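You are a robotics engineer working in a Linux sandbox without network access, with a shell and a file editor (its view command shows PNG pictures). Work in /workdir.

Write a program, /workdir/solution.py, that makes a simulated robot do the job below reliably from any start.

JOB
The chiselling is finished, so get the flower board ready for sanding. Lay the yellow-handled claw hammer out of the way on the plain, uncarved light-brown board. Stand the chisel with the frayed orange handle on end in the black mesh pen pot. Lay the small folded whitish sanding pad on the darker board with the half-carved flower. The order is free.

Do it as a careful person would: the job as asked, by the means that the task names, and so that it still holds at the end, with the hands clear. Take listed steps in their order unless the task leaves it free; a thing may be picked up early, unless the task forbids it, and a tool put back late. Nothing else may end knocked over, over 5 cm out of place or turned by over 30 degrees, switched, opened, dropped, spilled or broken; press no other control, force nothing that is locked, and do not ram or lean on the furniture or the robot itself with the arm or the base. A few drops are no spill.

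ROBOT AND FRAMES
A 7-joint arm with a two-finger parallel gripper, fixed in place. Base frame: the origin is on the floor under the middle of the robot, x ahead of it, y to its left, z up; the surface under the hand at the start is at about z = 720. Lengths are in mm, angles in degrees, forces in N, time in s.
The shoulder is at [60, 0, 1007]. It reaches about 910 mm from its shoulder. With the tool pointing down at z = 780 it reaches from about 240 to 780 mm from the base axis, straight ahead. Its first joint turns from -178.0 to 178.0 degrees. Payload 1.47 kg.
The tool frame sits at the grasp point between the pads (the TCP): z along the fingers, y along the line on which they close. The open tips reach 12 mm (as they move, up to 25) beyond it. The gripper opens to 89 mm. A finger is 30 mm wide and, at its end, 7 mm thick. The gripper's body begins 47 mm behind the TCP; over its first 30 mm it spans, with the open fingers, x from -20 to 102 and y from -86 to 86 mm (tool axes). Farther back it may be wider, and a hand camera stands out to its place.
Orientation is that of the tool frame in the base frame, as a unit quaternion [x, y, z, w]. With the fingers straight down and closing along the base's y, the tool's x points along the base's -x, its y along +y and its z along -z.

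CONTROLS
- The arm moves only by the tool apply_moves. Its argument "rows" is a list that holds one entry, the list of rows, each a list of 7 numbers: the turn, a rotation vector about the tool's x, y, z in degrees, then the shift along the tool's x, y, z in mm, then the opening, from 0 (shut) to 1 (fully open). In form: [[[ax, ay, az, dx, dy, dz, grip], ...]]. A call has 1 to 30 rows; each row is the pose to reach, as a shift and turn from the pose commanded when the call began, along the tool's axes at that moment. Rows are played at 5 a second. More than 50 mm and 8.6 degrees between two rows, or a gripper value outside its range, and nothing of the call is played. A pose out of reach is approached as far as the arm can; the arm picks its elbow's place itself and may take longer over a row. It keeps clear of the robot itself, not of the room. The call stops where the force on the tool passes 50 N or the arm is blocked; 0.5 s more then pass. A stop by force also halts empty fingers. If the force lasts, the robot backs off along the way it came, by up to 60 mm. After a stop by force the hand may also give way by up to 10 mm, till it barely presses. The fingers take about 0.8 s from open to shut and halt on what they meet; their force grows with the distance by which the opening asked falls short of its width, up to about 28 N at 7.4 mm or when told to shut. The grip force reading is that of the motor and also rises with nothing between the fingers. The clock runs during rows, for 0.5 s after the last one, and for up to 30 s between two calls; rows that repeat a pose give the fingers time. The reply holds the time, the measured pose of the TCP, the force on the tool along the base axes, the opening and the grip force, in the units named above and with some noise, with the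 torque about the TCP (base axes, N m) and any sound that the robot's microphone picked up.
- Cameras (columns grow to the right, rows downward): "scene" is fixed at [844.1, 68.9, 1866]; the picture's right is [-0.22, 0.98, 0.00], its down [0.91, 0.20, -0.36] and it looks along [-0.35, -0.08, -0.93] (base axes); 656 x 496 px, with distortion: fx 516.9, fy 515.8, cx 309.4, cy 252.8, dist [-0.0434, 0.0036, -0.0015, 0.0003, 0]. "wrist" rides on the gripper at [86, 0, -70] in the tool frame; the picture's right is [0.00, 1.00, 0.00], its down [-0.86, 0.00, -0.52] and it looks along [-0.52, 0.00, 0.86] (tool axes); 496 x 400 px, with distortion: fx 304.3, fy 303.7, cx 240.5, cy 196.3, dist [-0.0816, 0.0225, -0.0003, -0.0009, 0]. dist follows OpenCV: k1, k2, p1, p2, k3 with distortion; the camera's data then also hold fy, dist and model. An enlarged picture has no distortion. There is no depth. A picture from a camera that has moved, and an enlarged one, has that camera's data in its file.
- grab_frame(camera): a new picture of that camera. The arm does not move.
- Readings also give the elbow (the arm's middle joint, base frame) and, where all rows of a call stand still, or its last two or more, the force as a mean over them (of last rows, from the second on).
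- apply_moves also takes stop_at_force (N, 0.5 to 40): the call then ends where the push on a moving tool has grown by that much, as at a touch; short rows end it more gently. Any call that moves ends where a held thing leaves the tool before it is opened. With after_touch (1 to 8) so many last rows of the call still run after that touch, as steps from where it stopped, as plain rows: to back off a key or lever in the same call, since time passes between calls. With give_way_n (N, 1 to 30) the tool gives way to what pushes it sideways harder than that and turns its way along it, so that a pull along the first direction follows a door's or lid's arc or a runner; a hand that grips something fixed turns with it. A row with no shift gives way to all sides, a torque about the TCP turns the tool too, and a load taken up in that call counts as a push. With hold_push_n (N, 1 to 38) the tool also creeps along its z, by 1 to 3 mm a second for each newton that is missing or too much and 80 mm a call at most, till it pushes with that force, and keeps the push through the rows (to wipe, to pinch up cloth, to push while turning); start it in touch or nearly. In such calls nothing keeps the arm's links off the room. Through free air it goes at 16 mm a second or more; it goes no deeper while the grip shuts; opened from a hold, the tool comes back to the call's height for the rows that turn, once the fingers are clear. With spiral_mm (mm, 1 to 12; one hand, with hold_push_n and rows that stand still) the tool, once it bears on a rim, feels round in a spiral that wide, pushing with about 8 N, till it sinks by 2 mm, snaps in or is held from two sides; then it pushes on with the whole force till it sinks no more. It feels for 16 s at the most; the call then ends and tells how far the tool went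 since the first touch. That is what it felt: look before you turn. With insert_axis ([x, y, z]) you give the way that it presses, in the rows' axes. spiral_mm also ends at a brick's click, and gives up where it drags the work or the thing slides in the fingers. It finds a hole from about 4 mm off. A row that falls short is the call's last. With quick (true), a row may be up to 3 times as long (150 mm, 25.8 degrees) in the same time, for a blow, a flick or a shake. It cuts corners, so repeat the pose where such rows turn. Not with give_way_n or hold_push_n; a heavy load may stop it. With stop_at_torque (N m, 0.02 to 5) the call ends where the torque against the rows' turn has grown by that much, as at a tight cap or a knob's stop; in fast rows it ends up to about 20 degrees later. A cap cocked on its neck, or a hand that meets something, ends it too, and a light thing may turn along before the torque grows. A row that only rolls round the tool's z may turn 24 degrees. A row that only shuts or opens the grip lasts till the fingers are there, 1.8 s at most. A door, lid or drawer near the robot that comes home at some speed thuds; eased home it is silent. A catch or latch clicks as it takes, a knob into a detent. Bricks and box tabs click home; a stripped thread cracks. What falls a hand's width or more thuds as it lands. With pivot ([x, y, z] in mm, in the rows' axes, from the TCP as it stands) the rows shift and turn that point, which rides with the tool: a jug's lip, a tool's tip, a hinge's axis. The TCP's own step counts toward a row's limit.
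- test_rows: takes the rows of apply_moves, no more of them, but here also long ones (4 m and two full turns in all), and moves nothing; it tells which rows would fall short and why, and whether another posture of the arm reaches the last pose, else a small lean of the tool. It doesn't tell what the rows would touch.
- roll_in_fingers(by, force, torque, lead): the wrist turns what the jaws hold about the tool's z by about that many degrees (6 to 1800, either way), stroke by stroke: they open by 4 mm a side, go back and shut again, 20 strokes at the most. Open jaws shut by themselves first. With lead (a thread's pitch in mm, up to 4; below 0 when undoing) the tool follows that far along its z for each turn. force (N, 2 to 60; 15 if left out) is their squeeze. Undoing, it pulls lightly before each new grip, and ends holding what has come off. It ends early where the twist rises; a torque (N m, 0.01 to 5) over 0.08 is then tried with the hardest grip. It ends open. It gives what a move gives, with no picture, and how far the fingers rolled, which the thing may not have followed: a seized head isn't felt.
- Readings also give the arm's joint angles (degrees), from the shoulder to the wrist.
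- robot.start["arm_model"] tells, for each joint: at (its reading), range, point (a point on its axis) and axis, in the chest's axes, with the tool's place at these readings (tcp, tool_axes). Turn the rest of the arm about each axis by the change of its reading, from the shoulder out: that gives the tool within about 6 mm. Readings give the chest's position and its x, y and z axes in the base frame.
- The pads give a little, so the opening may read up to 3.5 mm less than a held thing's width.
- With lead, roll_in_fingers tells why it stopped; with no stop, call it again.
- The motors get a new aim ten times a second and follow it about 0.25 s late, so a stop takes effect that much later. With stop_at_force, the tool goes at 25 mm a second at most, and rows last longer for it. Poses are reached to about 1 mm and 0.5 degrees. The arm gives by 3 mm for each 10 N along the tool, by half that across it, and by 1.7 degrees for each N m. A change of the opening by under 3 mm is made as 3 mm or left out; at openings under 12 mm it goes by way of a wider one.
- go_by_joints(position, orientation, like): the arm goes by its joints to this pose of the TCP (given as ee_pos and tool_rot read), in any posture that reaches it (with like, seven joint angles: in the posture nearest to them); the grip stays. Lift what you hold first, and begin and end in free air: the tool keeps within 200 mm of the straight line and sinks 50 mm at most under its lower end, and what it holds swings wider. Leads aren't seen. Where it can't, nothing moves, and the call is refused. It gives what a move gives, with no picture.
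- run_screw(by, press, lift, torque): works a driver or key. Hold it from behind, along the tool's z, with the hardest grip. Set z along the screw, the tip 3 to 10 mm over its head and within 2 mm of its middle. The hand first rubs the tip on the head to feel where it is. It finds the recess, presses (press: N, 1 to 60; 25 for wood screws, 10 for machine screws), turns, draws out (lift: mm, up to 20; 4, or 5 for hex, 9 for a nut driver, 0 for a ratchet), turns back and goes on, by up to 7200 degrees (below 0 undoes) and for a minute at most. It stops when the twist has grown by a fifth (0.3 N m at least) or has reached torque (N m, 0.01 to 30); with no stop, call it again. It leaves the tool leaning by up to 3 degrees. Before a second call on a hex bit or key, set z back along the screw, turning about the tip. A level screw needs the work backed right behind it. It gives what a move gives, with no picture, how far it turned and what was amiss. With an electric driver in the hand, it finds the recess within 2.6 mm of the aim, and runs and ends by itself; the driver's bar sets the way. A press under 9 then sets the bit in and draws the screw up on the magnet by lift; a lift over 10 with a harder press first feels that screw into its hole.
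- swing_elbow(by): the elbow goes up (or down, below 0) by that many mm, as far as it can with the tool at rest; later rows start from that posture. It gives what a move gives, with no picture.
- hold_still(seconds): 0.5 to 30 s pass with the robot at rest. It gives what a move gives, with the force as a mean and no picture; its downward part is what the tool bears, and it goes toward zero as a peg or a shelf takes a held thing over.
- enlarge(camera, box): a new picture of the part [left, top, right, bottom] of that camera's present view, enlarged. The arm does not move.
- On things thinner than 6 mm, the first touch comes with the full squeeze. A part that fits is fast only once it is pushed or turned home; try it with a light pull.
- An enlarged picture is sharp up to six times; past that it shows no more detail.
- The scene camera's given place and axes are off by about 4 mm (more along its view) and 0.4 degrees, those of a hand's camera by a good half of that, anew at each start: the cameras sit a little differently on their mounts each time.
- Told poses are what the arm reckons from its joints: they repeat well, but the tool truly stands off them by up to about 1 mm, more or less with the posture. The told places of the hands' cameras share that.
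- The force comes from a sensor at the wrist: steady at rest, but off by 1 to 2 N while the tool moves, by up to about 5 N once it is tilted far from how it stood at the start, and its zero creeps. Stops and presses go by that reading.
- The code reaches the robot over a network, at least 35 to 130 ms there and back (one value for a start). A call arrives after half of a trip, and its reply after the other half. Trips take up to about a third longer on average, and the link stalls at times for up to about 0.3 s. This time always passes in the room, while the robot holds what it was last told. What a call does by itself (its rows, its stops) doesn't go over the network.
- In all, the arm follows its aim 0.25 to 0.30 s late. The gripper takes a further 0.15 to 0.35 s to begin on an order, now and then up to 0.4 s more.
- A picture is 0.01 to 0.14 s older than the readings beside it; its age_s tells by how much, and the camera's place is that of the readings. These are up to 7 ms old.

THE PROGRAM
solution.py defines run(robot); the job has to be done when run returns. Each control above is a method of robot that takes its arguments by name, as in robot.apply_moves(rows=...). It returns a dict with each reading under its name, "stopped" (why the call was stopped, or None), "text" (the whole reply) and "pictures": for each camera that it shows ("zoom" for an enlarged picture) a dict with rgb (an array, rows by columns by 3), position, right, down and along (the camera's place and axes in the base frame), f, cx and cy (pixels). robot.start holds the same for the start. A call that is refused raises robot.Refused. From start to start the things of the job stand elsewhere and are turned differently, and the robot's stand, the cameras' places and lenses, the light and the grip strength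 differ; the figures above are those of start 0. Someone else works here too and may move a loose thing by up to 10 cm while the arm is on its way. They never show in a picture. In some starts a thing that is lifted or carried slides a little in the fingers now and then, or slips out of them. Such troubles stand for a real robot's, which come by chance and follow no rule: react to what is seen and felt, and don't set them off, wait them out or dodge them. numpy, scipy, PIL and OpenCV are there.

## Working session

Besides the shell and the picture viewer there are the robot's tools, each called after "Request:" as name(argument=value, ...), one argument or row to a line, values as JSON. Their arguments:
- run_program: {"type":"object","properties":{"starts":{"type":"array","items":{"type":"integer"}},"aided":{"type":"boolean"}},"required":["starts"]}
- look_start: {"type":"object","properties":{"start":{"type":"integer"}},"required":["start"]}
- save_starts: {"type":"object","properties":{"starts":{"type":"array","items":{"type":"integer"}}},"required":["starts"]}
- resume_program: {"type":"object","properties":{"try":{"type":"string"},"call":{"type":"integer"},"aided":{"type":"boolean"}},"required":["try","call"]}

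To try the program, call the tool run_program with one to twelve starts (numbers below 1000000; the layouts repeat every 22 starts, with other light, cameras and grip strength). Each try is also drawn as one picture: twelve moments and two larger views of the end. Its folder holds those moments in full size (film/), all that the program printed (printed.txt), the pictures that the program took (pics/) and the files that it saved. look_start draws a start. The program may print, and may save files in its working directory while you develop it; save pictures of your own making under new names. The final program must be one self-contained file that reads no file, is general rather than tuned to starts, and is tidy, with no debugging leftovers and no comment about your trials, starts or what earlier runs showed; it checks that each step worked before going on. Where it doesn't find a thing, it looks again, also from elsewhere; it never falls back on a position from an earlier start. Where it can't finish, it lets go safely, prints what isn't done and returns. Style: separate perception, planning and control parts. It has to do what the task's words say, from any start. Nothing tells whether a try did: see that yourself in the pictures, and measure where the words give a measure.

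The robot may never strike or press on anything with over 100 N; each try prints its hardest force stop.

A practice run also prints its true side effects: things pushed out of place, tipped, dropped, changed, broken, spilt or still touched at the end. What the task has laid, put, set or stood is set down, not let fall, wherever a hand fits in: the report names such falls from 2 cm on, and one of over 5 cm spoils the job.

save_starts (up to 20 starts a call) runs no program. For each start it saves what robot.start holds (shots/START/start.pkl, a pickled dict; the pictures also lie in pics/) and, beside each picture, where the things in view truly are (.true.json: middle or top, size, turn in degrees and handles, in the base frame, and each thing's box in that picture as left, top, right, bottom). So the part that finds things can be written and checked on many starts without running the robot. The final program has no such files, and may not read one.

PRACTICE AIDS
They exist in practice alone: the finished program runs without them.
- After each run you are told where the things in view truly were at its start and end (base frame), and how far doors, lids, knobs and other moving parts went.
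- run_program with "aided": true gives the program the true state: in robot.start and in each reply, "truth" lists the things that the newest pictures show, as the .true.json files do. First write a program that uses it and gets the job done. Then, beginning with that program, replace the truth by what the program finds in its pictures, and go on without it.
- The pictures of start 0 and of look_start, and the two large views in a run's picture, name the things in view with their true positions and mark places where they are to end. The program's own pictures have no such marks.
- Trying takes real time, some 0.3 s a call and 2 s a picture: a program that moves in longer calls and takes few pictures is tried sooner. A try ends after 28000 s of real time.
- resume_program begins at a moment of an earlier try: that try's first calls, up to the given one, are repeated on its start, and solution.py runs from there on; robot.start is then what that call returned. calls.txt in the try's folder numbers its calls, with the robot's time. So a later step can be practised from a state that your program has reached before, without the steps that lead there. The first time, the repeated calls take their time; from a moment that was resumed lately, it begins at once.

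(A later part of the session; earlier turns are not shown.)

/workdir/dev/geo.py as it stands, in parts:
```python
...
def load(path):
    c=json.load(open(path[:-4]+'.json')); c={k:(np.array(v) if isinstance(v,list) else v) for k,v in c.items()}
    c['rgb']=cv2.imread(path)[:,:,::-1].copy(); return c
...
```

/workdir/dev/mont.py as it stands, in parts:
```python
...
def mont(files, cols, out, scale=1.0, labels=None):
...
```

View /workdir/dev/a.png

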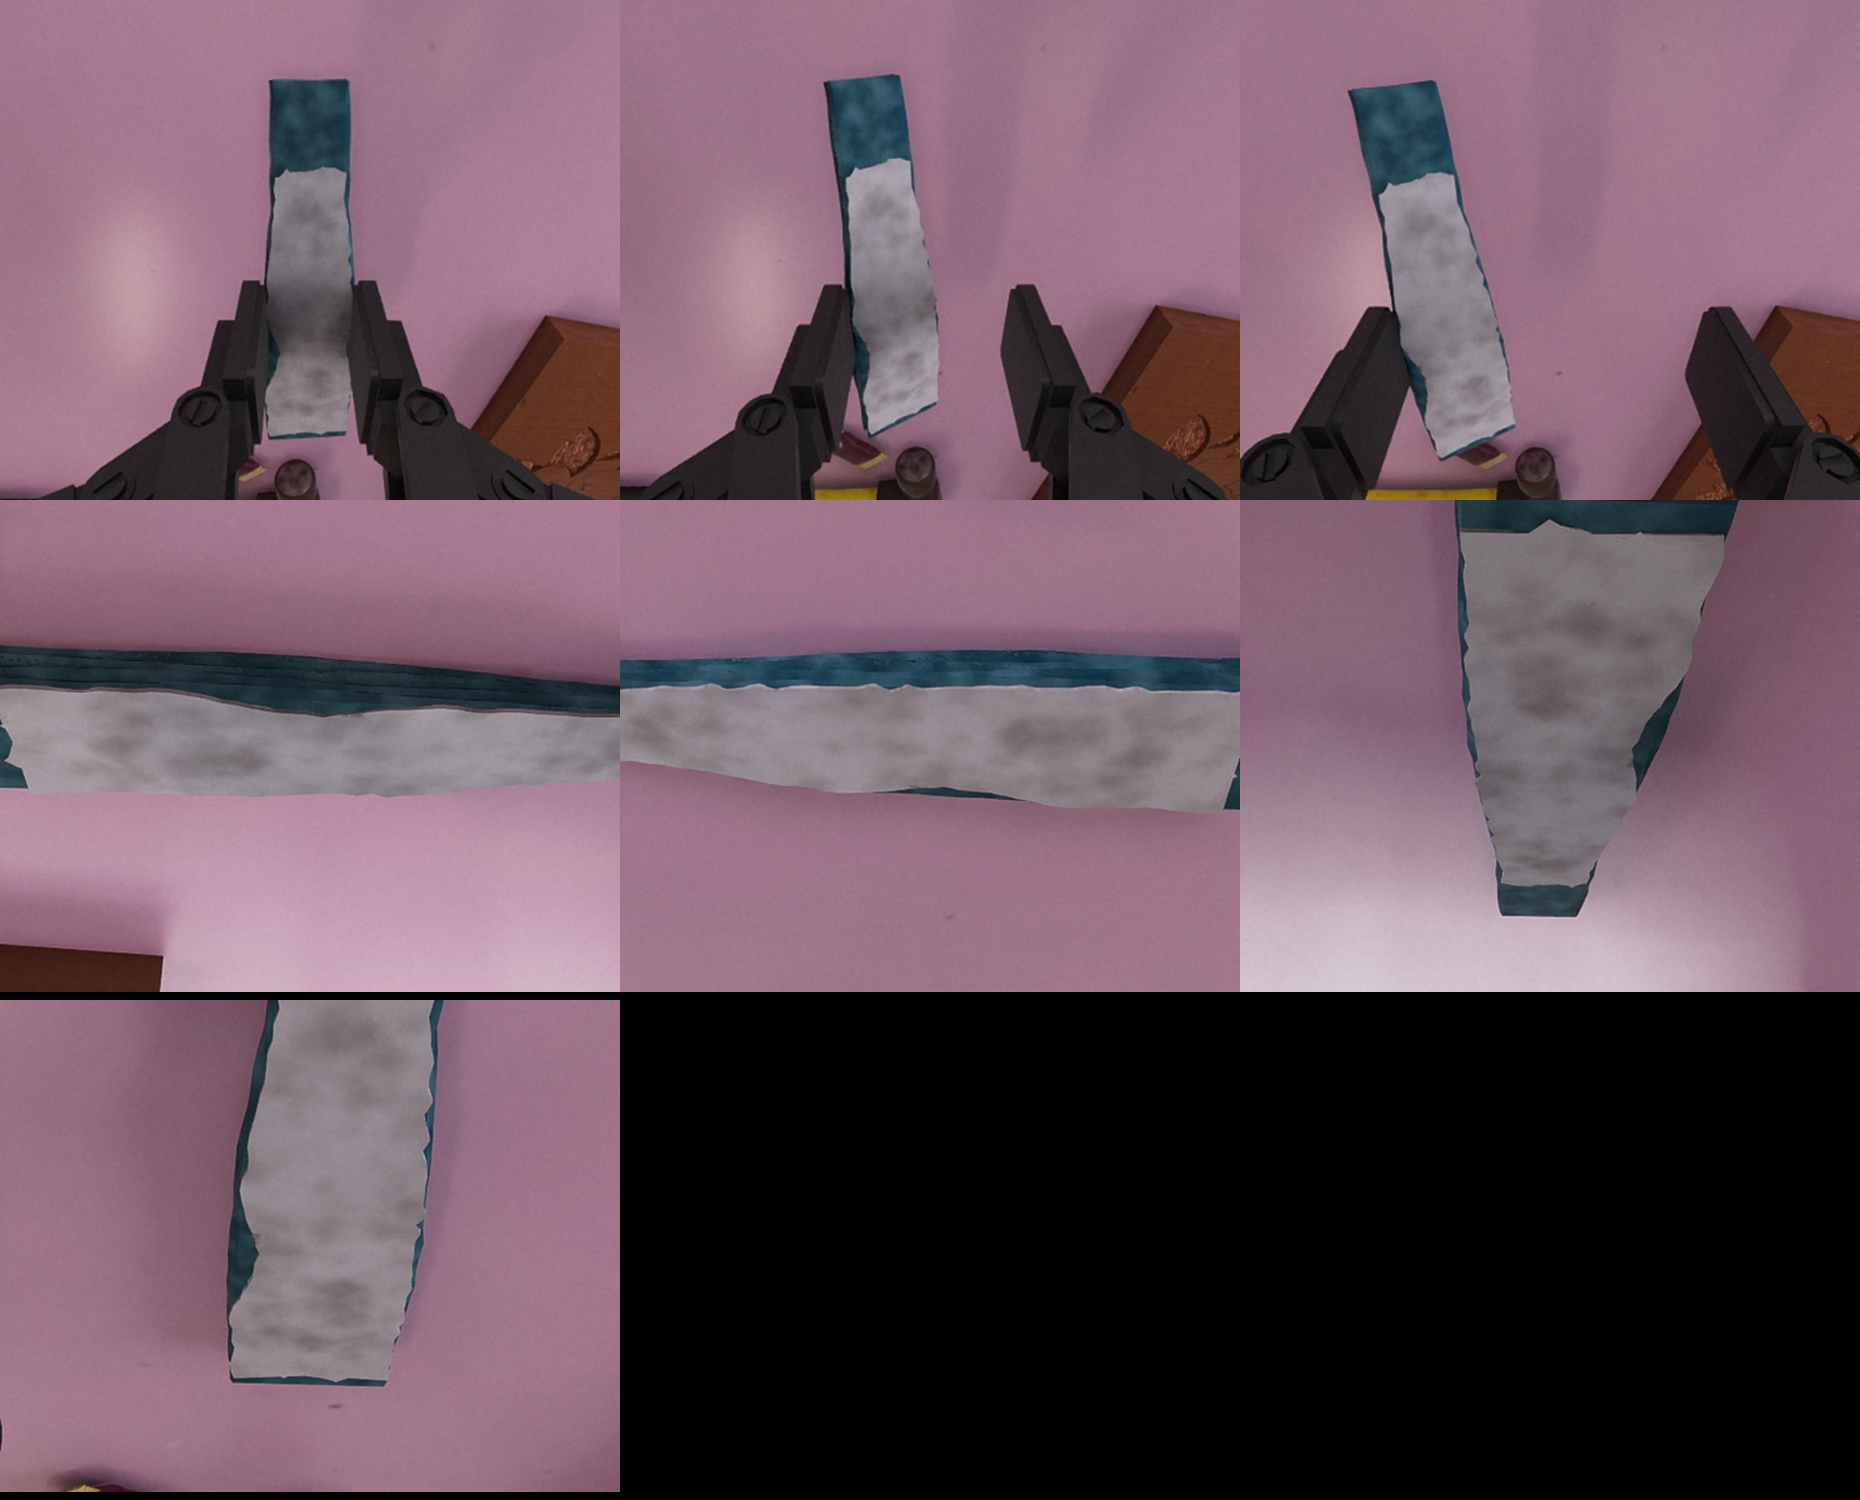

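```bash
cd /workdir; ls; ls dev runs; cat dev/geo.py; cat dev/kin.py; cat dev/exphead.py; cat dev/mont.py; cat dev/show.sh
```

```text
dev
pics
runs
shots
solution.py
start0
dev:
a.png
b.png
exp1.py
exphead.py
exphead2.py
geo.py
kin.py
m0.png
m12.png
m18.png
m6.png
mont.py
show.sh

runs:
003_start0
004_start0
005_start0
005_start1
005_start2
006_start18
007_start1
008_start1
009_start0
010_start0
011_start0
import numpy as np, cv2, json, pickle
def load(path):
    c=json.load(open(path[:-4]+'.json')); c={k:(np.array(v) if isinstance(v,list) else v) for k,v in c.items()}
    c['rgb']=cv2.imread(path)[:,:,::-1].copy(); return c
def project(c,P):
    d=np.asarray(P,float)-c['position']
    z=d@c['along']; x=d@c['right']/z; y=d@c['down']/z
    if 'dist' in c and c['dist'] is not None:
        k1,k2,p1,p2,k3=c['dist']; r2=x*x+y*y; g=1+k1*r2+k2*r2**2+k3*r2**3
        x,y=x*g+2*p1*x*y+p2*(r2+2*x*x), y*g+p1*(r2+2*y*y)+2*p2*x*y
    return np.stack([c['f']*x+c['cx'],c.get('fy',c['f'])*y+c['cy']],-1)
def back(c,uv,z):
    K=np.array([[c['f'],0,c['cx']],[0,c.get('fy',c['f']),c['cy']],[0,0,1]])
    x,y=cv2.undistortPoints(np.array([[uv]],float),K,np.array(c.get('dist',np.zeros(5)),float))[0,0]
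    d=c['along']+x*c['right']+y*c['down']; return c['position']+d*(z-c['position'][2])/d[2]
def ortho(c,centre,yaw,z,L,W,res):
    u=np.array([np.cos(np.radians(yaw)),np.sin(np.radians(yaw)),0]); v=np.array([u[1],-u[0],0])
    a,b=np.meshgrid(np.arange(-L/2,L/2,res),np.arange(-W/2,W/2,res))
    P=np.array([centre[0],centre[1],z])+a[...,None]*u+b[...,None]*v
    m=project(c,P).astype(np.float32)
    return cv2.remap(c['rgb'],m[...,0],m[...,1],cv2.INTER_CUBIC)
def grid(im,L,W,res,step=20):
    im=im[:,:,::-1].copy()
    for a in range(-int(L/2)//step*step,int(L/2)+1,step):
        x=int((a+L/2)/res); cv2.line(im,(x,0),(x,12),(255,255,255),1); cv2.putText(im,str(a),(x-12,26),0,0.4,(255,255,255),1)
        for b in range(-int(W/2)//step*step,int(W/2)+1,step): cv2.circle(im,(x,int((b+W/2)/res)),1,(0,255,0),-1)
    return im
import numpy as np, pickle, json
from scipy.spatial.transform import Rotation as R
def rot(axis,a):
    x,y,z=axis; K=np.array([[0,-z,y],[z,0,-x],[-y,x,0]]); return np.eye(3)+np.sin(a)*K+(1-np.cos(a))*K@K
class Arm:
    def __init__(s,st):
        m=st['arm_model']; C=np.array(st['chest axes']).T; o=np.array(st['chest position'])
        s.at=np.array(m['at']); s.rng=np.array(m['range']); s.pt=np.array(m['point'])@C.T+o
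        ax=np.array(m['axis'])@C.T; s.ax=ax/np.linalg.norm(ax,axis=1)[:,None]
        s.tcp=C@np.array(m['tcp'])+o; s.R=R.from_matrix(C@np.array(m['tool_axes']).T).as_matrix()
    def fk(s,q):
        M=np.eye(3); t=np.zeros(3); P=[];A=[]
        for p,a,d in zip(s.pt,s.ax,np.radians(q-s.at)):
            P.append(M@p+t); A.append(M@a); r=rot(a,d); t=t+M@(p-r@p); M=M@r
        return M@s.tcp+t,M@s.R,np.array(P),np.array(A)
    def ik(s,p,M,q,n=60):
        q=np.array(q,float)
        for i in range(n):
            t,m,P,A=s.fk(q)
            e=np.r_[(p-t)/300,R.from_matrix(M@m.T).as_rotvec()]
            J=np.c_[np.cross(A,t-P)/300,A].T
            Ji=J.T@np.linalg.inv(J@J.T+0.002*np.eye(6))
            g=np.zeros(7); g[2]=-0.2*np.radians(q[2])
            dq=Ji@e+(np.eye(7)-Ji@J)@g*(i<n-15)
            dq*=min(1,0.4/np.abs(dq).max())
            q=np.clip(q+np.degrees(dq),s.rng[:,0]+3,s.rng[:,1]-3)
        return q,np.linalg.norm(e[:3])*300,np.degrees(np.linalg.norm(e[3:]))
def down(yaw,tilt=0,roll=0):
    c,s=np.cos(np.radians(yaw)),np.sin(np.radians(yaw))
    M=np.array([[c,s,0],[s,-c,0],[0,0,-1.]]).T
    return M@R.from_euler('XY',[roll,tilt],degrees=True).as_matrix()
import numpy as np
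from scipy.spatial.transform import Rotation as R
TABLE=720.
FLIP=np.diag([1.,-1,-1])
def rot(axis,a):
    x,y,z=axis; K=np.array([[0,-z,y],[z,0,-x],[-y,x,0]]); return np.eye(3)+np.sin(a)*K+(1-np.cos(a))*K@K
def unit(y): return np.array([np.cos(np.radians(y)),np.sin(np.radians(y)),0])
def wrap(a): return (a+180)%360-180
def axes(yaw,tilt=0,roll=0): return R.from_euler('z',yaw,degrees=True).as_matrix()@FLIP@R.from_euler('XY',[roll,tilt],degrees=True).as_matrix()
def az(p): return np.degrees(np.arctan2(p[1],p[0]-60))
class Arm:
    def __init__(s,st):
        m=st['arm_model']; C=np.array(st['chest axes']).T; o=np.array(st['chest position'])
        s.at=np.array(m['at']); s.rng=np.array(m['range']); s.pt=np.array(m['point'])@C.T+o
        ax=np.array(m['axis'])@C.T; s.ax=ax/np.linalg.norm(ax,axis=1)[:,None]
        s.tcp=C@np.array(m['tcp'])+o; s.R=R.from_matrix(C@np.array(m['tool_axes']).T).as_matrix()
    def fk(s,q):
        M=np.eye(3); t=np.zeros(3); P=[];A=[]
        for p,a,d in zip(s.pt,s.ax,np.radians(q-s.at)):
            P.append(M@p+t); A.append(M@a); r=rot(a,d); t=t+M@(p-r@p); M=M@r
        return M@s.tcp+t,M@s.R,np.array(P),np.array(A)
    def ik(s,p,M,q,n=50):
        q=np.array(q,float)
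        for i in range(n):
            t,m,P,A=s.fk(q)
            e=np.r_[(p-t)/300,R.from_matrix(M@m.T).as_rotvec()]
            J=np.c_[np.cross(A,t-P)/300,A].T
            Ji=J.T@np.linalg.inv(J@J.T+0.002*np.eye(6))
            dq=Ji@e
            dq*=min(1,0.4/np.abs(dq).max())
            q=np.clip(q+np.degrees(dq),s.rng[:,0]+3,s.rng[:,1]-3)
        return q,np.linalg.norm(e[:3])*300
def run(robot):
    arm=Arm(robot.start); S={'r':robot.start,'g':1.0}; T={}
    def note(r,tag=''):
        S['r']=r
        for t in r.get('truth',[]): T[t['name'][:6]]=t
        if 'ee_pos' in r: print(tag,r['time'],r['ee_pos'],'F',r['ft_force'],'T',r['torque'],'w',r['width'],r['grip_force'],r['joint angles'],r['stopped'],[k for k in r if k not in ('time','ee_pos','ft_force','torque','width','grip_force','joint angles','stopped','text','truth','pictures','tool_rot','elbow','chest position','chest axes','arm_model',"joints allow a turn about the tool's z of")])
        if r['stopped']: print(r['text'])
    def now():
        r=S['r']; p=np.array(r['ee_pos']); M=R.from_quat(r['tool_rot']).as_matrix()
        y,ro,ti=R.from_matrix(M@np.eye(3)).as_euler('ZXY',degrees=True) if 0 else R.from_matrix(FLIP@M).as_euler('ZXY',degrees=True)
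        return p,M,np.array([az(p)+wrap(-y-az(p)),ti,ro])
    def go(p,o,w=None,step=30,tag='',**k):
        if w is not None: S['g']=min(1,w/89)
        p=np.array(p,float); o=np.array(o,float); o[0]=az(p)+wrap(o[0]-az(p))
        p0,M0,o0=now()
        n=int(max(np.linalg.norm(p-p0)/step,np.linalg.norm(o-o0)/7))+1
        W=[(p0+(p-p0)*i/n,axes(*(o0+(o-o0)*i/n))) for i in range(1,n+1)]
        while W:
            p0,M0,_=now()
            rows=[[float(v) for v in [*R.from_matrix(M0.T@M).as_rotvec(degrees=True),*(M0.T@(q-p0)),S['g']]] for q,M in W[:24]]; W=W[24:]
            note(robot.apply_moves(rows=[rows],**k),tag)
            if S['r']['stopped']: return True
    def grip(w,tag='grip'):
        S['g']=min(1,w/89); note(robot.apply_moves(rows=[[[0,0,0,0,0,0,S['g']]]]),tag)
    def pic(c='wrist'):
        r=robot.grab_frame(camera=c)
        for t in r.get('truth',[]): T[t['name'][:6]]=t
        print('   ',{k:(T[k]['centre'],T[k].get('yaw'),T[k].get('tilt'),T[k].get('foot_top_z',T[k].get('corners'))) for k in ['claw h','flat c','folded','pen po']})
    def still(): note(robot.hold_still(seconds=0.6),'still')
    note(robot.start)
import sys, cv2, numpy as np
def mont(files, cols, out, scale=1.0, labels=None):
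    ims=[cv2.imread(f) if isinstance(f,str) else f for f in files]
    ims=[cv2.resize(i,None,fx=scale,fy=scale,interpolation=cv2.INTER_AREA if scale<1 else cv2.INTER_CUBIC) for i in ims]
    h=max(i.shape[0] for i in ims); w=max(i.shape[1] for i in ims)
    rows=(len(ims)+cols-1)//cols
    M=np.zeros((rows*h,cols*w,3),np.uint8)
    for k,i in enumerate(ims):
        r,c=divmod(k,cols); M[r*h:r*h+i.shape[0],c*w:c*w+i.shape[1]]=i
        if labels: cv2.putText(M,str(labels[k]),(c*w+4,r*h+18),0,0.6,(0,255,255),2)
    cv2.imwrite(out,M)
grep -E "^(gbj|still|touch|grip | [0-9]|    \{)" $1/printed.txt | sed -E "s/\{'claw h': \([^)]*\), //; s/, 'pen po.*//; s/; the commanded.*//; s/\['mean force'\]//; s/None \[\]//" | cut -c1-230
```

```bash
cd /workdir; cat solution.py; cat dev/exp1.py; cat shots/0/pics/000_scene.json; python3 -c "
import json
d=json.load(open('shots/0/pics/000_scene.true.json'))
print(json.dumps(d)[:5000])"
```

```text
import numpy as np
from scipy.spatial.transform import Rotation as R
TABLE=720.
FLIP=np.diag([1.,-1,-1])
def rot(axis,a):
    x,y,z=axis; K=np.array([[0,-z,y],[z,0,-x],[-y,x,0]]); return np.eye(3)+np.sin(a)*K+(1-np.cos(a))*K@K
def unit(y): return np.array([np.cos(np.radians(y)),np.sin(np.radians(y)),0])
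def wrap(a): return (a+180)%360-180
def axes(yaw,tilt=0,roll=0): return R.from_euler('z',yaw,degrees=True).as_matrix()@FLIP@R.from_euler('XY',[roll,tilt],degrees=True).as_matrix()
def az(p): return np.degrees(np.arctan2(p[1],p[0]-60))
class Arm:
    def __init__(s,st):
        m=st['arm_model']; C=np.array(st['chest axes']).T; o=np.array(st['chest position'])
        s.at=np.array(m['at']); s.rng=np.array(m['range']); s.pt=np.array(m['point'])@C.T+o
        ax=np.array(m['axis'])@C.T; s.ax=ax/np.linalg.norm(ax,axis=1)[:,None]
        s.tcp=C@np.array(m['tcp'])+o; s.R=R.from_matrix(C@np.array(m['tool_axes']).T).as_matrix()
    def fk(s,q):
        M=np.eye(3); t=np.zeros(3); P=[];A=[]
        for p,a,d in zip(s.pt,s.ax,np.radians(q-s.at)):
            P.append(M@p+t); A.append(M@a); r=rot(a,d); t=t+M@(p-r@p); M=M@r
        return M@s.tcp+t,M@s.R,np.array(P),np.array(A)
    def ik(s,p,M,q,n=50):
        q=np.array(q,float)
        for i in range(n):
            t,m,P,A=s.fk(q)
            e=np.r_[(p-t)/300,R.from_matrix(M@m.T).as_rotvec()]
            J=np.c_[np.cross(A,t-P)/300,A].T
            Ji=J.T@np.linalg.inv(J@J.T+0.002*np.eye(6))
            dq=Ji@e
            dq*=min(1,0.4/np.abs(dq).max())
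            q=np.clip(q+np.degrees(dq),s.rng[:,0]+3,s.rng[:,1]-3)
        return q,np.linalg.norm(e[:3])*300
def run(robot):
    S={'r':robot.start,'g':1.0}; T={}
    def note(r,tag=''):
        S['r']=r
        for t in r.get('truth',[]): T[t['name'][:6]]=t
        if 'ee_pos' in r: print(tag,r['time'],r['ee_pos'],'F',r['ft_force'],'T',r['torque'],'w',r['width'],r['grip_force'],r['joint angles'],r['stopped'],[k for k in r if k not in ('time','ee_pos','ft_force','torque','width','grip_force','joint angles','stopped','text','truth','pictures','tool_rot','elbow','chest position','chest axes','arm_model',"joints allow a turn about the tool's z of")])
        if r['stopped']: print(r['text'])
    def now():
        r=S['r']; p=np.array(r['ee_pos']); M=R.from_quat(r['tool_rot']).as_matrix()
        y,ro,ti=R.from_matrix(M@np.eye(3)).as_euler('ZXY',degrees=True) if 0 else R.from_matrix(FLIP@M).as_euler('ZXY',degrees=True)
        return p,M,np.array([az(p)+wrap(-y-az(p)),ti,ro])
    def go(p,o,w=None,step=30,tag='',**k):
        if w is not None: S['g']=min(1,w/89)
        p=np.array(p,float); o=np.array(o,float); o[0]=az(p)+wrap(o[0]-az(p))
        p0,M0,o0=now()
        n=int(max(np.linalg.norm(p-p0)/step,np.linalg.norm(o-o0)/7))+1
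        W=[(p0+(p-p0)*i/n,axes(*(o0+(o-o0)*i/n))) for i in range(1,n+1)]
        while W:
            p0,M0,_=now()
            rows=[[float(v) for v in [*R.from_matrix(M0.T@M).as_rotvec(degrees=True),*(M0.T@(q-p0)),S['g']]] for q,M in W[:24]]; W=W[24:]
            note(robot.apply_moves(rows=[rows],**k),tag)
            if S['r']['stopped']: return True
    def grip(w,tag='grip'):
        S['g']=min(1,w/89); note(robot.apply_moves(rows=[[[0,0,0,0,0,0,S['g']]]]),tag)
    def pic(c='wrist'):
        r=robot.grab_frame(camera=c)
        for t in r.get('truth',[]): T[t['name'][:6]]=t
        print('   ',{k:(T[k]['centre'],T[k].get('yaw'),T[k].get('tilt'),T[k].get('foot_top_z',T[k].get('corners'))) for k in ['claw h','flat c','folded','pen po']})
    def still(): note(robot.hold_still(seconds=0.6),'still')
    note(robot.start)
    pic()
    c=np.array([588,-270,725.])
    for yaw,ti in [(10,-20),(190,-10),(100,-20),(-80,-20)]:
        M=axes(yaw,ti); 
        p=c+[0,0,45]+unit(yaw)*30
        go(p+[0,0,40],[yaw,ti,0],89); go(p,[yaw,ti,0]); w=robot.grab_frame(camera='wrist')['pictures']['wrist']
        d=c-w['position']; u=w['cx']+w['f']*d@w['right']/(d@w['along']); v=w['cy']+w['f']*d@w['down']/(d@w['along'])
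        robot.enlarge(camera='wrist',box=[u-100,v-80,u+100,v+80])
        go(p+[0,0,40],[yaw,ti,0],89)
import numpy as np
from scipy.spatial.transform import Rotation as R
TABLE=720.
FLIP=np.diag([1.,-1,-1])
def rot(axis,a):
    x,y,z=axis; K=np.array([[0,-z,y],[z,0,-x],[-y,x,0]]); return np.eye(3)+np.sin(a)*K+(1-np.cos(a))*K@K
def unit(y): return np.array([np.cos(np.radians(y)),np.sin(np.radians(y)),0])
def wrap(a): return (a+180)%360-180
def axes(yaw,tilt=0,roll=0): return R.from_euler('z',yaw,degrees=True).as_matrix()@FLIP@R.from_euler('XY',[roll,tilt],degrees=True).as_matrix()
def az(p): return np.degrees(np.arctan2(p[1],p[0]-60))
class Arm:
    def __init__(s,st):
        m=st['arm_model']; C=np.array(st['chest axes']).T; o=np.array(st['chest position'])
        s.at=np.array(m['at']); s.rng=np.array(m['range']); s.pt=np.array(m['point'])@C.T+o
        ax=np.array(m['axis'])@C.T; s.ax=ax/np.linalg.norm(ax,axis=1)[:,None]
        s.tcp=C@np.array(m['tcp'])+o; s.R=R.from_matrix(C@np.array(m['tool_axes']).T).as_matrix()
    def fk(s,q):
        M=np.eye(3); t=np.zeros(3); P=[];A=[]
        for p,a,d in zip(s.pt,s.ax,np.radians(q-s.at)):
            P.append(M@p+t); A.append(M@a); r=rot(a,d); t=t+M@(p-r@p); M=M@r
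        return M@s.tcp+t,M@s.R,np.array(P),np.array(A)
    def ik(s,p,M,q,n=50):
        q=np.array(q,float)
        for i in range(n):
            t,m,P,A=s.fk(q)
            e=np.r_[(p-t)/300,R.from_matrix(M@m.T).as_rotvec()]
            J=np.c_[np.cross(A,t-P)/300,A].T
            Ji=J.T@np.linalg.inv(J@J.T+0.002*np.eye(6))
            dq=Ji@e
            dq*=min(1,0.4/np.abs(dq).max())
            q=np.clip(q+np.degrees(dq),s.rng[:,0]+3,s.rng[:,1]-3)
        return q,np.linalg.norm(e[:3])*300
def run(robot):
    arm=Arm(robot.start); S={'r':robot.start,'g':1.0}; T={}
    def note(r,tag=''):
        S['r']=r
        for t in r.get('truth',[]): T[t['name'][:6]]=t
        if 'ee_pos' in r: print(tag,r['time'],r['ee_pos'],'F',r['ft_force'],'T',r['torque'],'w',r['width'],r['grip_force'],r['joint angles'],r['stopped'],[k for k in r if k not in ('time','ee_pos','ft_force','torque','width','grip_force','joint angles','stopped','text','truth','pictures','tool_rot','elbow','chest position','chest axes','arm_model',"joints allow a turn about the tool's z of")])
        if r['stopped']: print(r['text'])
    def now():
        r=S['r']; p=np.array(r['ee_pos']); M=R.from_quat(r['tool_rot']).as_matrix()
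        y,ro,ti=R.from_matrix(M@np.eye(3)).as_euler('ZXY',degrees=True) if 0 else R.from_matrix(FLIP@M).as_euler('ZXY',degrees=True)
        return p,M,np.array([az(p)+wrap(-y-az(p)),ti,ro])
    def go(p,o,w=None,step=30,tag='',**k):
        if w is not None: S['g']=min(1,w/89)
        p=np.array(p,float); o=np.array(o,float); o[0]=az(p)+wrap(o[0]-az(p))
        p0,M0,o0=now()
        n=int(max(np.linalg.norm(p-p0)/step,np.linalg.norm(o-o0)/7))+1
        W=[(p0+(p-p0)*i/n,axes(*(o0+(o-o0)*i/n))) for i in range(1,n+1)]
        while W:
            p0,M0,_=now()
            rows=[[float(v) for v in [*R.from_matrix(M0.T@M).as_rotvec(degrees=True),*(M0.T@(q-p0)),S['g']]] for q,M in W[:24]]; W=W[24:]
            note(robot.apply_moves(rows=[rows],**k),tag)
            if S['r']['stopped']: return True
    def grip(w,tag='grip'):
        S['g']=min(1,w/89); note(robot.apply_moves(rows=[[[0,0,0,0,0,0,S['g']]]]),tag)
    def pic(c='wrist'):
        r=robot.grab_frame(camera=c)
        for t in r.get('truth',[]): T[t['name'][:6]]=t
        print('   ',{k:(T[k]['centre'],T[k].get('yaw'),T[k].get('tilt'),T[k].get('foot_top_z',T[k].get('corners'))) for k in ['claw h','flat c','folded','pen po']})
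    def still(): note(robot.hold_still(seconds=0.6),'still')
    note(robot.start)
    # chisel
    c=T['flat c']; y=c['yaw']; a=unit(y); g=np.array(c['centre'])-35*a
    r=np.hypot(g[0]-60,g[1]); roll=0 if r<695 else 10 if r<725 else 20
    o=[y+180,0,roll]; M=axes(*o); g[2]=748; 
    h=g-[0,0,0]-M[:,2]*0+[0,0,150]; h[:2]-=unit(az(g))[:2]*40
    q,e=arm.ik(h,M,[az(g),40,0,70,0,60,-wrap(o[0]-az(g))])
    note(robot.go_by_joints(position=h.tolist(),orientation=R.from_matrix(M).as_quat().tolist(),like=q.tolist()),'gbj')
    still(); pic()
    go(g+[0,0,40],o,52); pic()
    go(g+[0,0,8],o); go(g-[0,0,15],o,step=1.5,stop_at_force=3,tag='touch')
    p=now()[0]; go(p+[0,0,5],o); grip(0); gp=now()[0]; pic()
    tip=M.T@(np.array(c['centre'])+105*a-[0,0,5.7]-gp); ax=M.T@(a-[0,0,.054])
    go(gp+[0,0,60],o,step=15); still(); pic()
    pot=np.array(T['pen po']['centre']); 
    m=np.array([60,0,0])+480*unit(az(pot)-40); m[2]=850
    go(m,[az(m)+90,0,0]); pic()
    m[2]=990; go(m,[az(m)+90,87,0]); pic(); pic('scene'); still()
    pot=np.array(T['pen po']['centre']); lean=12
    o=[az(pot)+90,87-lean,0]; M=axes(*o); d=unit(o[0])
    t=pot+d*-5; t[2]=840
    go(t-M@tip-150*d,o); pic()
    go(t-M@tip,o); pic(); pic('scene')
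    t2=pot+d*0; t2[2]=738; go(t2-M@tip,o,step=10,stop_at_force=5); still()
    t2[2]=710; go(t2-M@tip,o,step=1.5,stop_at_force=3,tag='touch'); still(); pic(); pic('scene')
    p=now()[0]; go(p+[0,0,1],o)
    grip(40); pic(); grip(70); pic()
    go(now()[0]-M[:,2]*90,o,step=15); pic(); 
    p=now()[0]; go([*m[:2],990],[az(m)+90,0,0]); pic('scene')
    # hammer
    c=T['claw h']; y=c['yaw']-90; a=unit(y); g=np.array(c['centre'])-85*a+7*unit(y+90)*-1
    g[2]=748; o=[y,10,0]; M=axes(*o)
    go(g+[0,0,100],o,52); pic(); still()
    go(g+[0,0,8],o); go(g-[0,0,15],o,step=1.5,stop_at_force=3,tag='touch')
    p=now()[0]; go(p+[0,0,5],o); grip(0); gp=now()[0]; pic()
    go(gp+[0,0,60],o,step=10); still(); pic()
    b=T['practi']; y2=b['yaw']; y2=y+(y2-y+90)%180-90; t=np.array(b['centre'])-unit(y2)*65; t[2]=gp[2]+60; o=[y2,10,0]
    go(t,o,step=20); still(); pic()
    go(t-[0,0,35],o,step=10); go(t-[0,0,60],o,step=1.5,stop_at_force=5,tag='touch'); still()
    grip(55); go(t+[0,0,40],o); pic()
    # pad
    c=T['folded']; C=np.array(c['corners']); g=C.mean(0); a=(C[1]+C[2]-C[0]-C[3])
    if np.linalg.norm(a)<150: a=C[0]+C[1]-C[2]-C[3]
    y=np.degrees(np.arctan2(a[1],a[0])); y=az(g)+(y-az(g)+90)%180-90; o=[y,0,0]; g[2]=745
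    go(g+[0,0,100],o,50); pic()
    go(g+[0,0,8],o); go(g-[0,0,15],o,step=1.5,stop_at_force=3,tag='touch'); still()
    p=now()[0]; go(p+[0,0,4],o); still()
    for w in [32,28,25,22,19]: grip(w); still()
    gp=now()[0]; pic()
    go(gp+[0,0,60],o,step=10); still(); pic(); pic('scene')
    t=np.array(T['half-c']['centre']); t[2]=gp[2]+60
    go(t,o,step=20); pic()
    go(t-[0,0,35],o,step=10); go(t-[0,0,60],o,step=1.5,stop_at_force=3,tag='touch'); still()
    go(now()[0]+[0,0,2],o); grip(50); go(t+[0,0,100],o); pic(); pic('scene')
{"position": [844.1, 68.9, 1866.0], "right": [-0.2194, 0.9756, 0.0], "down": [0.909, 0.2044, -0.3633], "along": [-0.3545, -0.0797, -0.9317], "f": 516.9, "cx": 309.4, "cy": 252.8, "fy": 515.8, "dist": [-0.0434, 0.0036, -0.0015, 0.0003, 0], "model": "radial", "age_s": 0.077}{"time_s": 0.0, "things": [{"name": "claw hammer", "centre": [697.0, -9.0, 734.0], "size": [128.0, 307.0, 29.0], "yaw": 102.0, "tilt": 1, "foot_top_z": [718.0, 749.0], "box": [258, 304, 316, 449]}, {"name": "practice blank", "centre": [611.0, 235.0, 729.0], "size": [280.0, 150.0, 18.0], "yaw": -180.0, "tilt": 0, "foot_top_z": [720.0, 738.0], "box": [357, 292, 446, 433]}, {"name": "flat chisel with the frayed handle", "centre": [576.0, -375.0, 734.0], "size": [211.0, 38.0, 38.0], "yaw": 100.0, "tilt": 8, "foot_top_z": [707.0, 761.0], "box": [95, 274, 190, 292]}, {"name": "pen pot", "centre": [327.0, 280.0, 769.0], "size": [80.0, 80.0, 98.0], "yaw": 133.0, "tilt": 0, "foot_top_z": [720.0, 818.0], "box": [423, 216, 469, 265]}, {"name": "folded sanding pad", "centre": [588.0, -269.0, 724.0], "corners": [[565.0, -215.0, 721.0], [590.0, -351.0, 723.0], [607.0, -349.0, 723.0], [598.0, -211.0, 721.0]], "top_z": 729.0, "box": [150, 294, 213, 312]}, {"name": "half-carved flower board",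 "centre": [375.0, -57.0, 729.0], "size": [378.0, 183.0, 18.0], "yaw": -91.0, "tilt": 0, "foot_top_z": [720.0, 738.0], "box": [211, 186, 382, 291]}, {"name": "pink table cover", "centre": [492.0, -275.0, 699.0], "corners": [[298.0, 205.0, 720.0], [231.0, -606.0, 593.0], [868.0, -553.0, 595.0], [868.0, 120.0, 720.0]], "top_z": 721.0, "own_corners": [[868.0, -553.0, 595.0], [868.0, 120.0, 720.0], [247.0, 108.0, 595.0], [215.0, -582.0, 559.0]], "lies_open": 0.76, "box": [26, 155, 410, 470]}]}
```

```bash
cd /workdir; python3 -c "
import sys; sys.path.insert(0,'dev')
from mont import mont
mont([f'shots/{i}/pics/000_scene.png' for i in [0,1,2,3,4,6]],3,'dev/a.png',1.0,[0,1,2,3,4,6])"
```

```text
(no output)
```

View /workdir/dev/a.png

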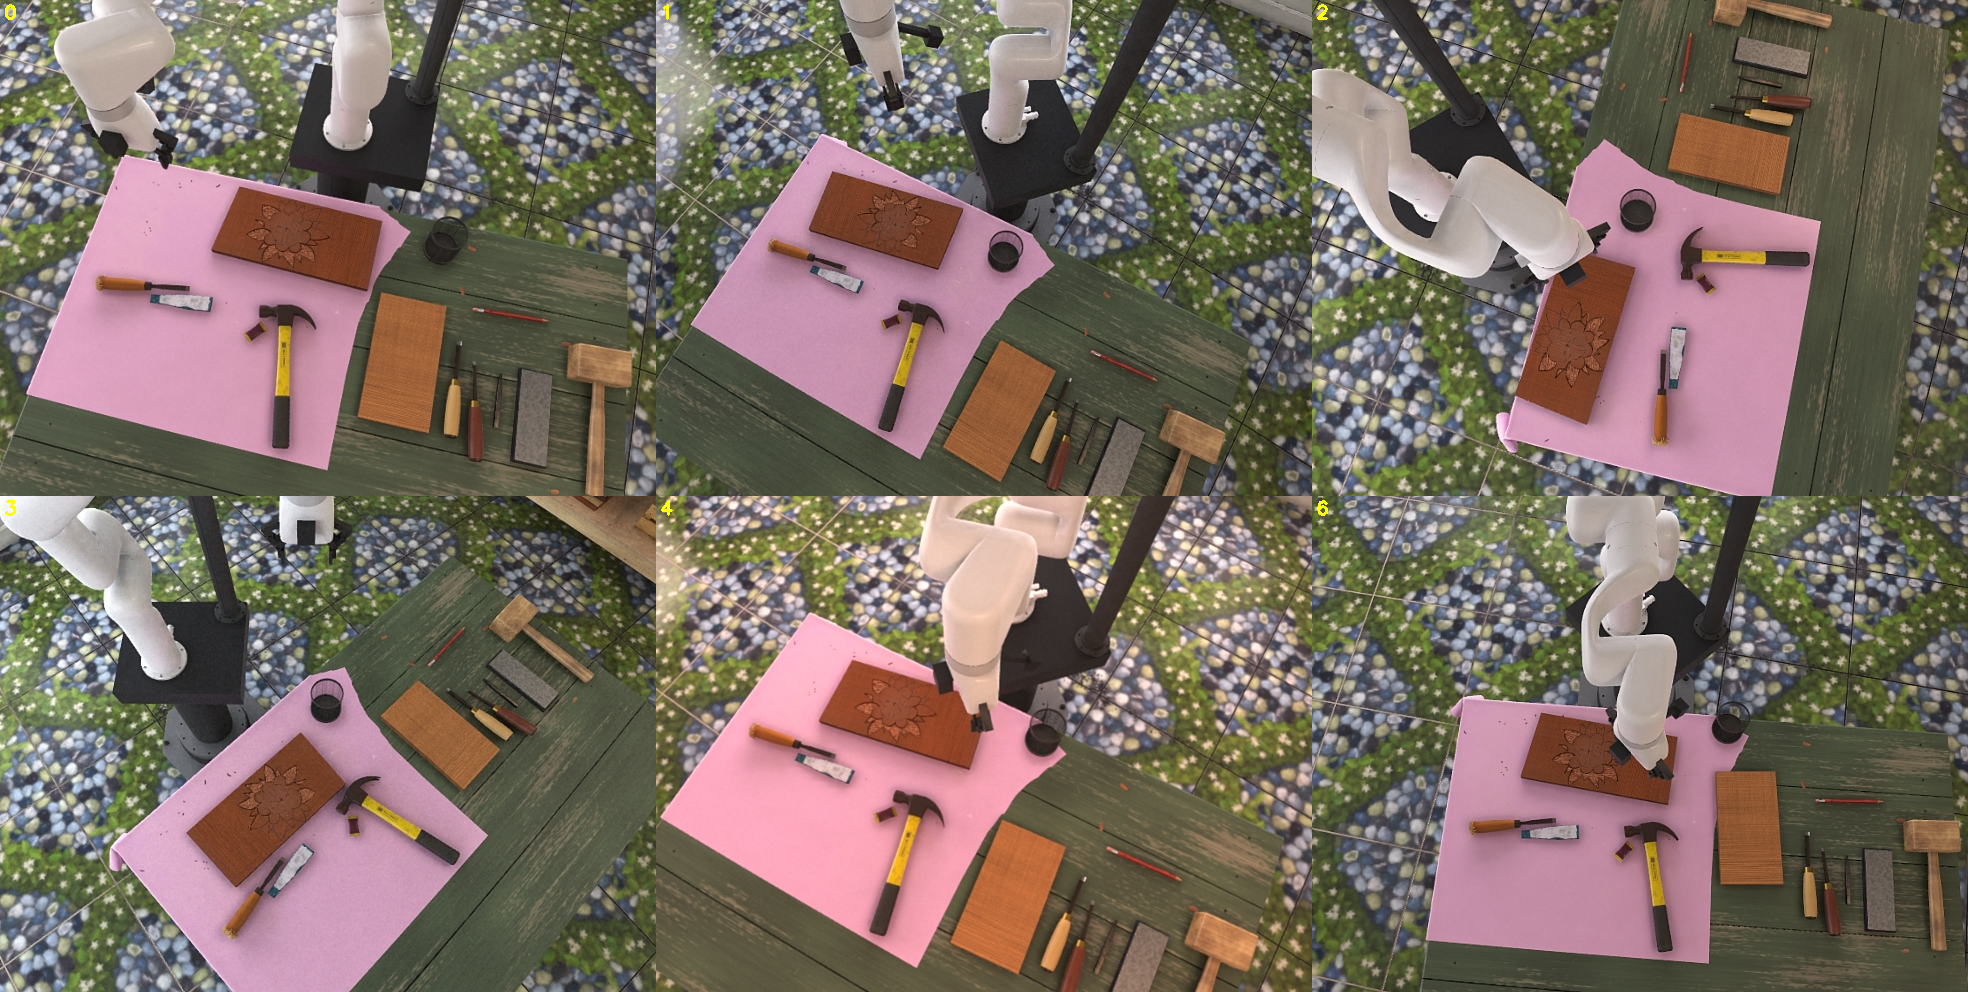

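```bash
cd /workdir; ls runs/011_start0/pics runs/010_start0/pics runs/009_start0/pics | grep -v json; python3 -c "
import sys,glob; sys.path.insert(0,'dev')
from mont import mont
mont(sorted(glob.glob('runs/011_start0/pics/*zoom*.png')),2,'dev/a.png',1.3)"
```

```text
runs/009_start0/pics:
047_wrist.png
048_wrist.png
055_wrist.png
060_wrist.png
067_wrist.png
072_wrist.png
079_wrist.png
084_wrist.png
086_wrist.png

runs/010_start0/pics:
088_wrist.png
089_wrist.png
090_zoom.png
091_zoom.png
094_scene.png
096_wrist.png
097_zoom.png
099_wrist.png
100_zoom.png
103_wrist.png
104_zoom.png
106_wrist.png
107_zoom.png

runs/011_start0/pics:
048_wrist.png
049_wrist.png
052_wrist.png
053_zoom.png
060_wrist.png
061_zoom.png
067_wrist.png
068_zoom.png
075_wrist.png
076_zoom.png
```

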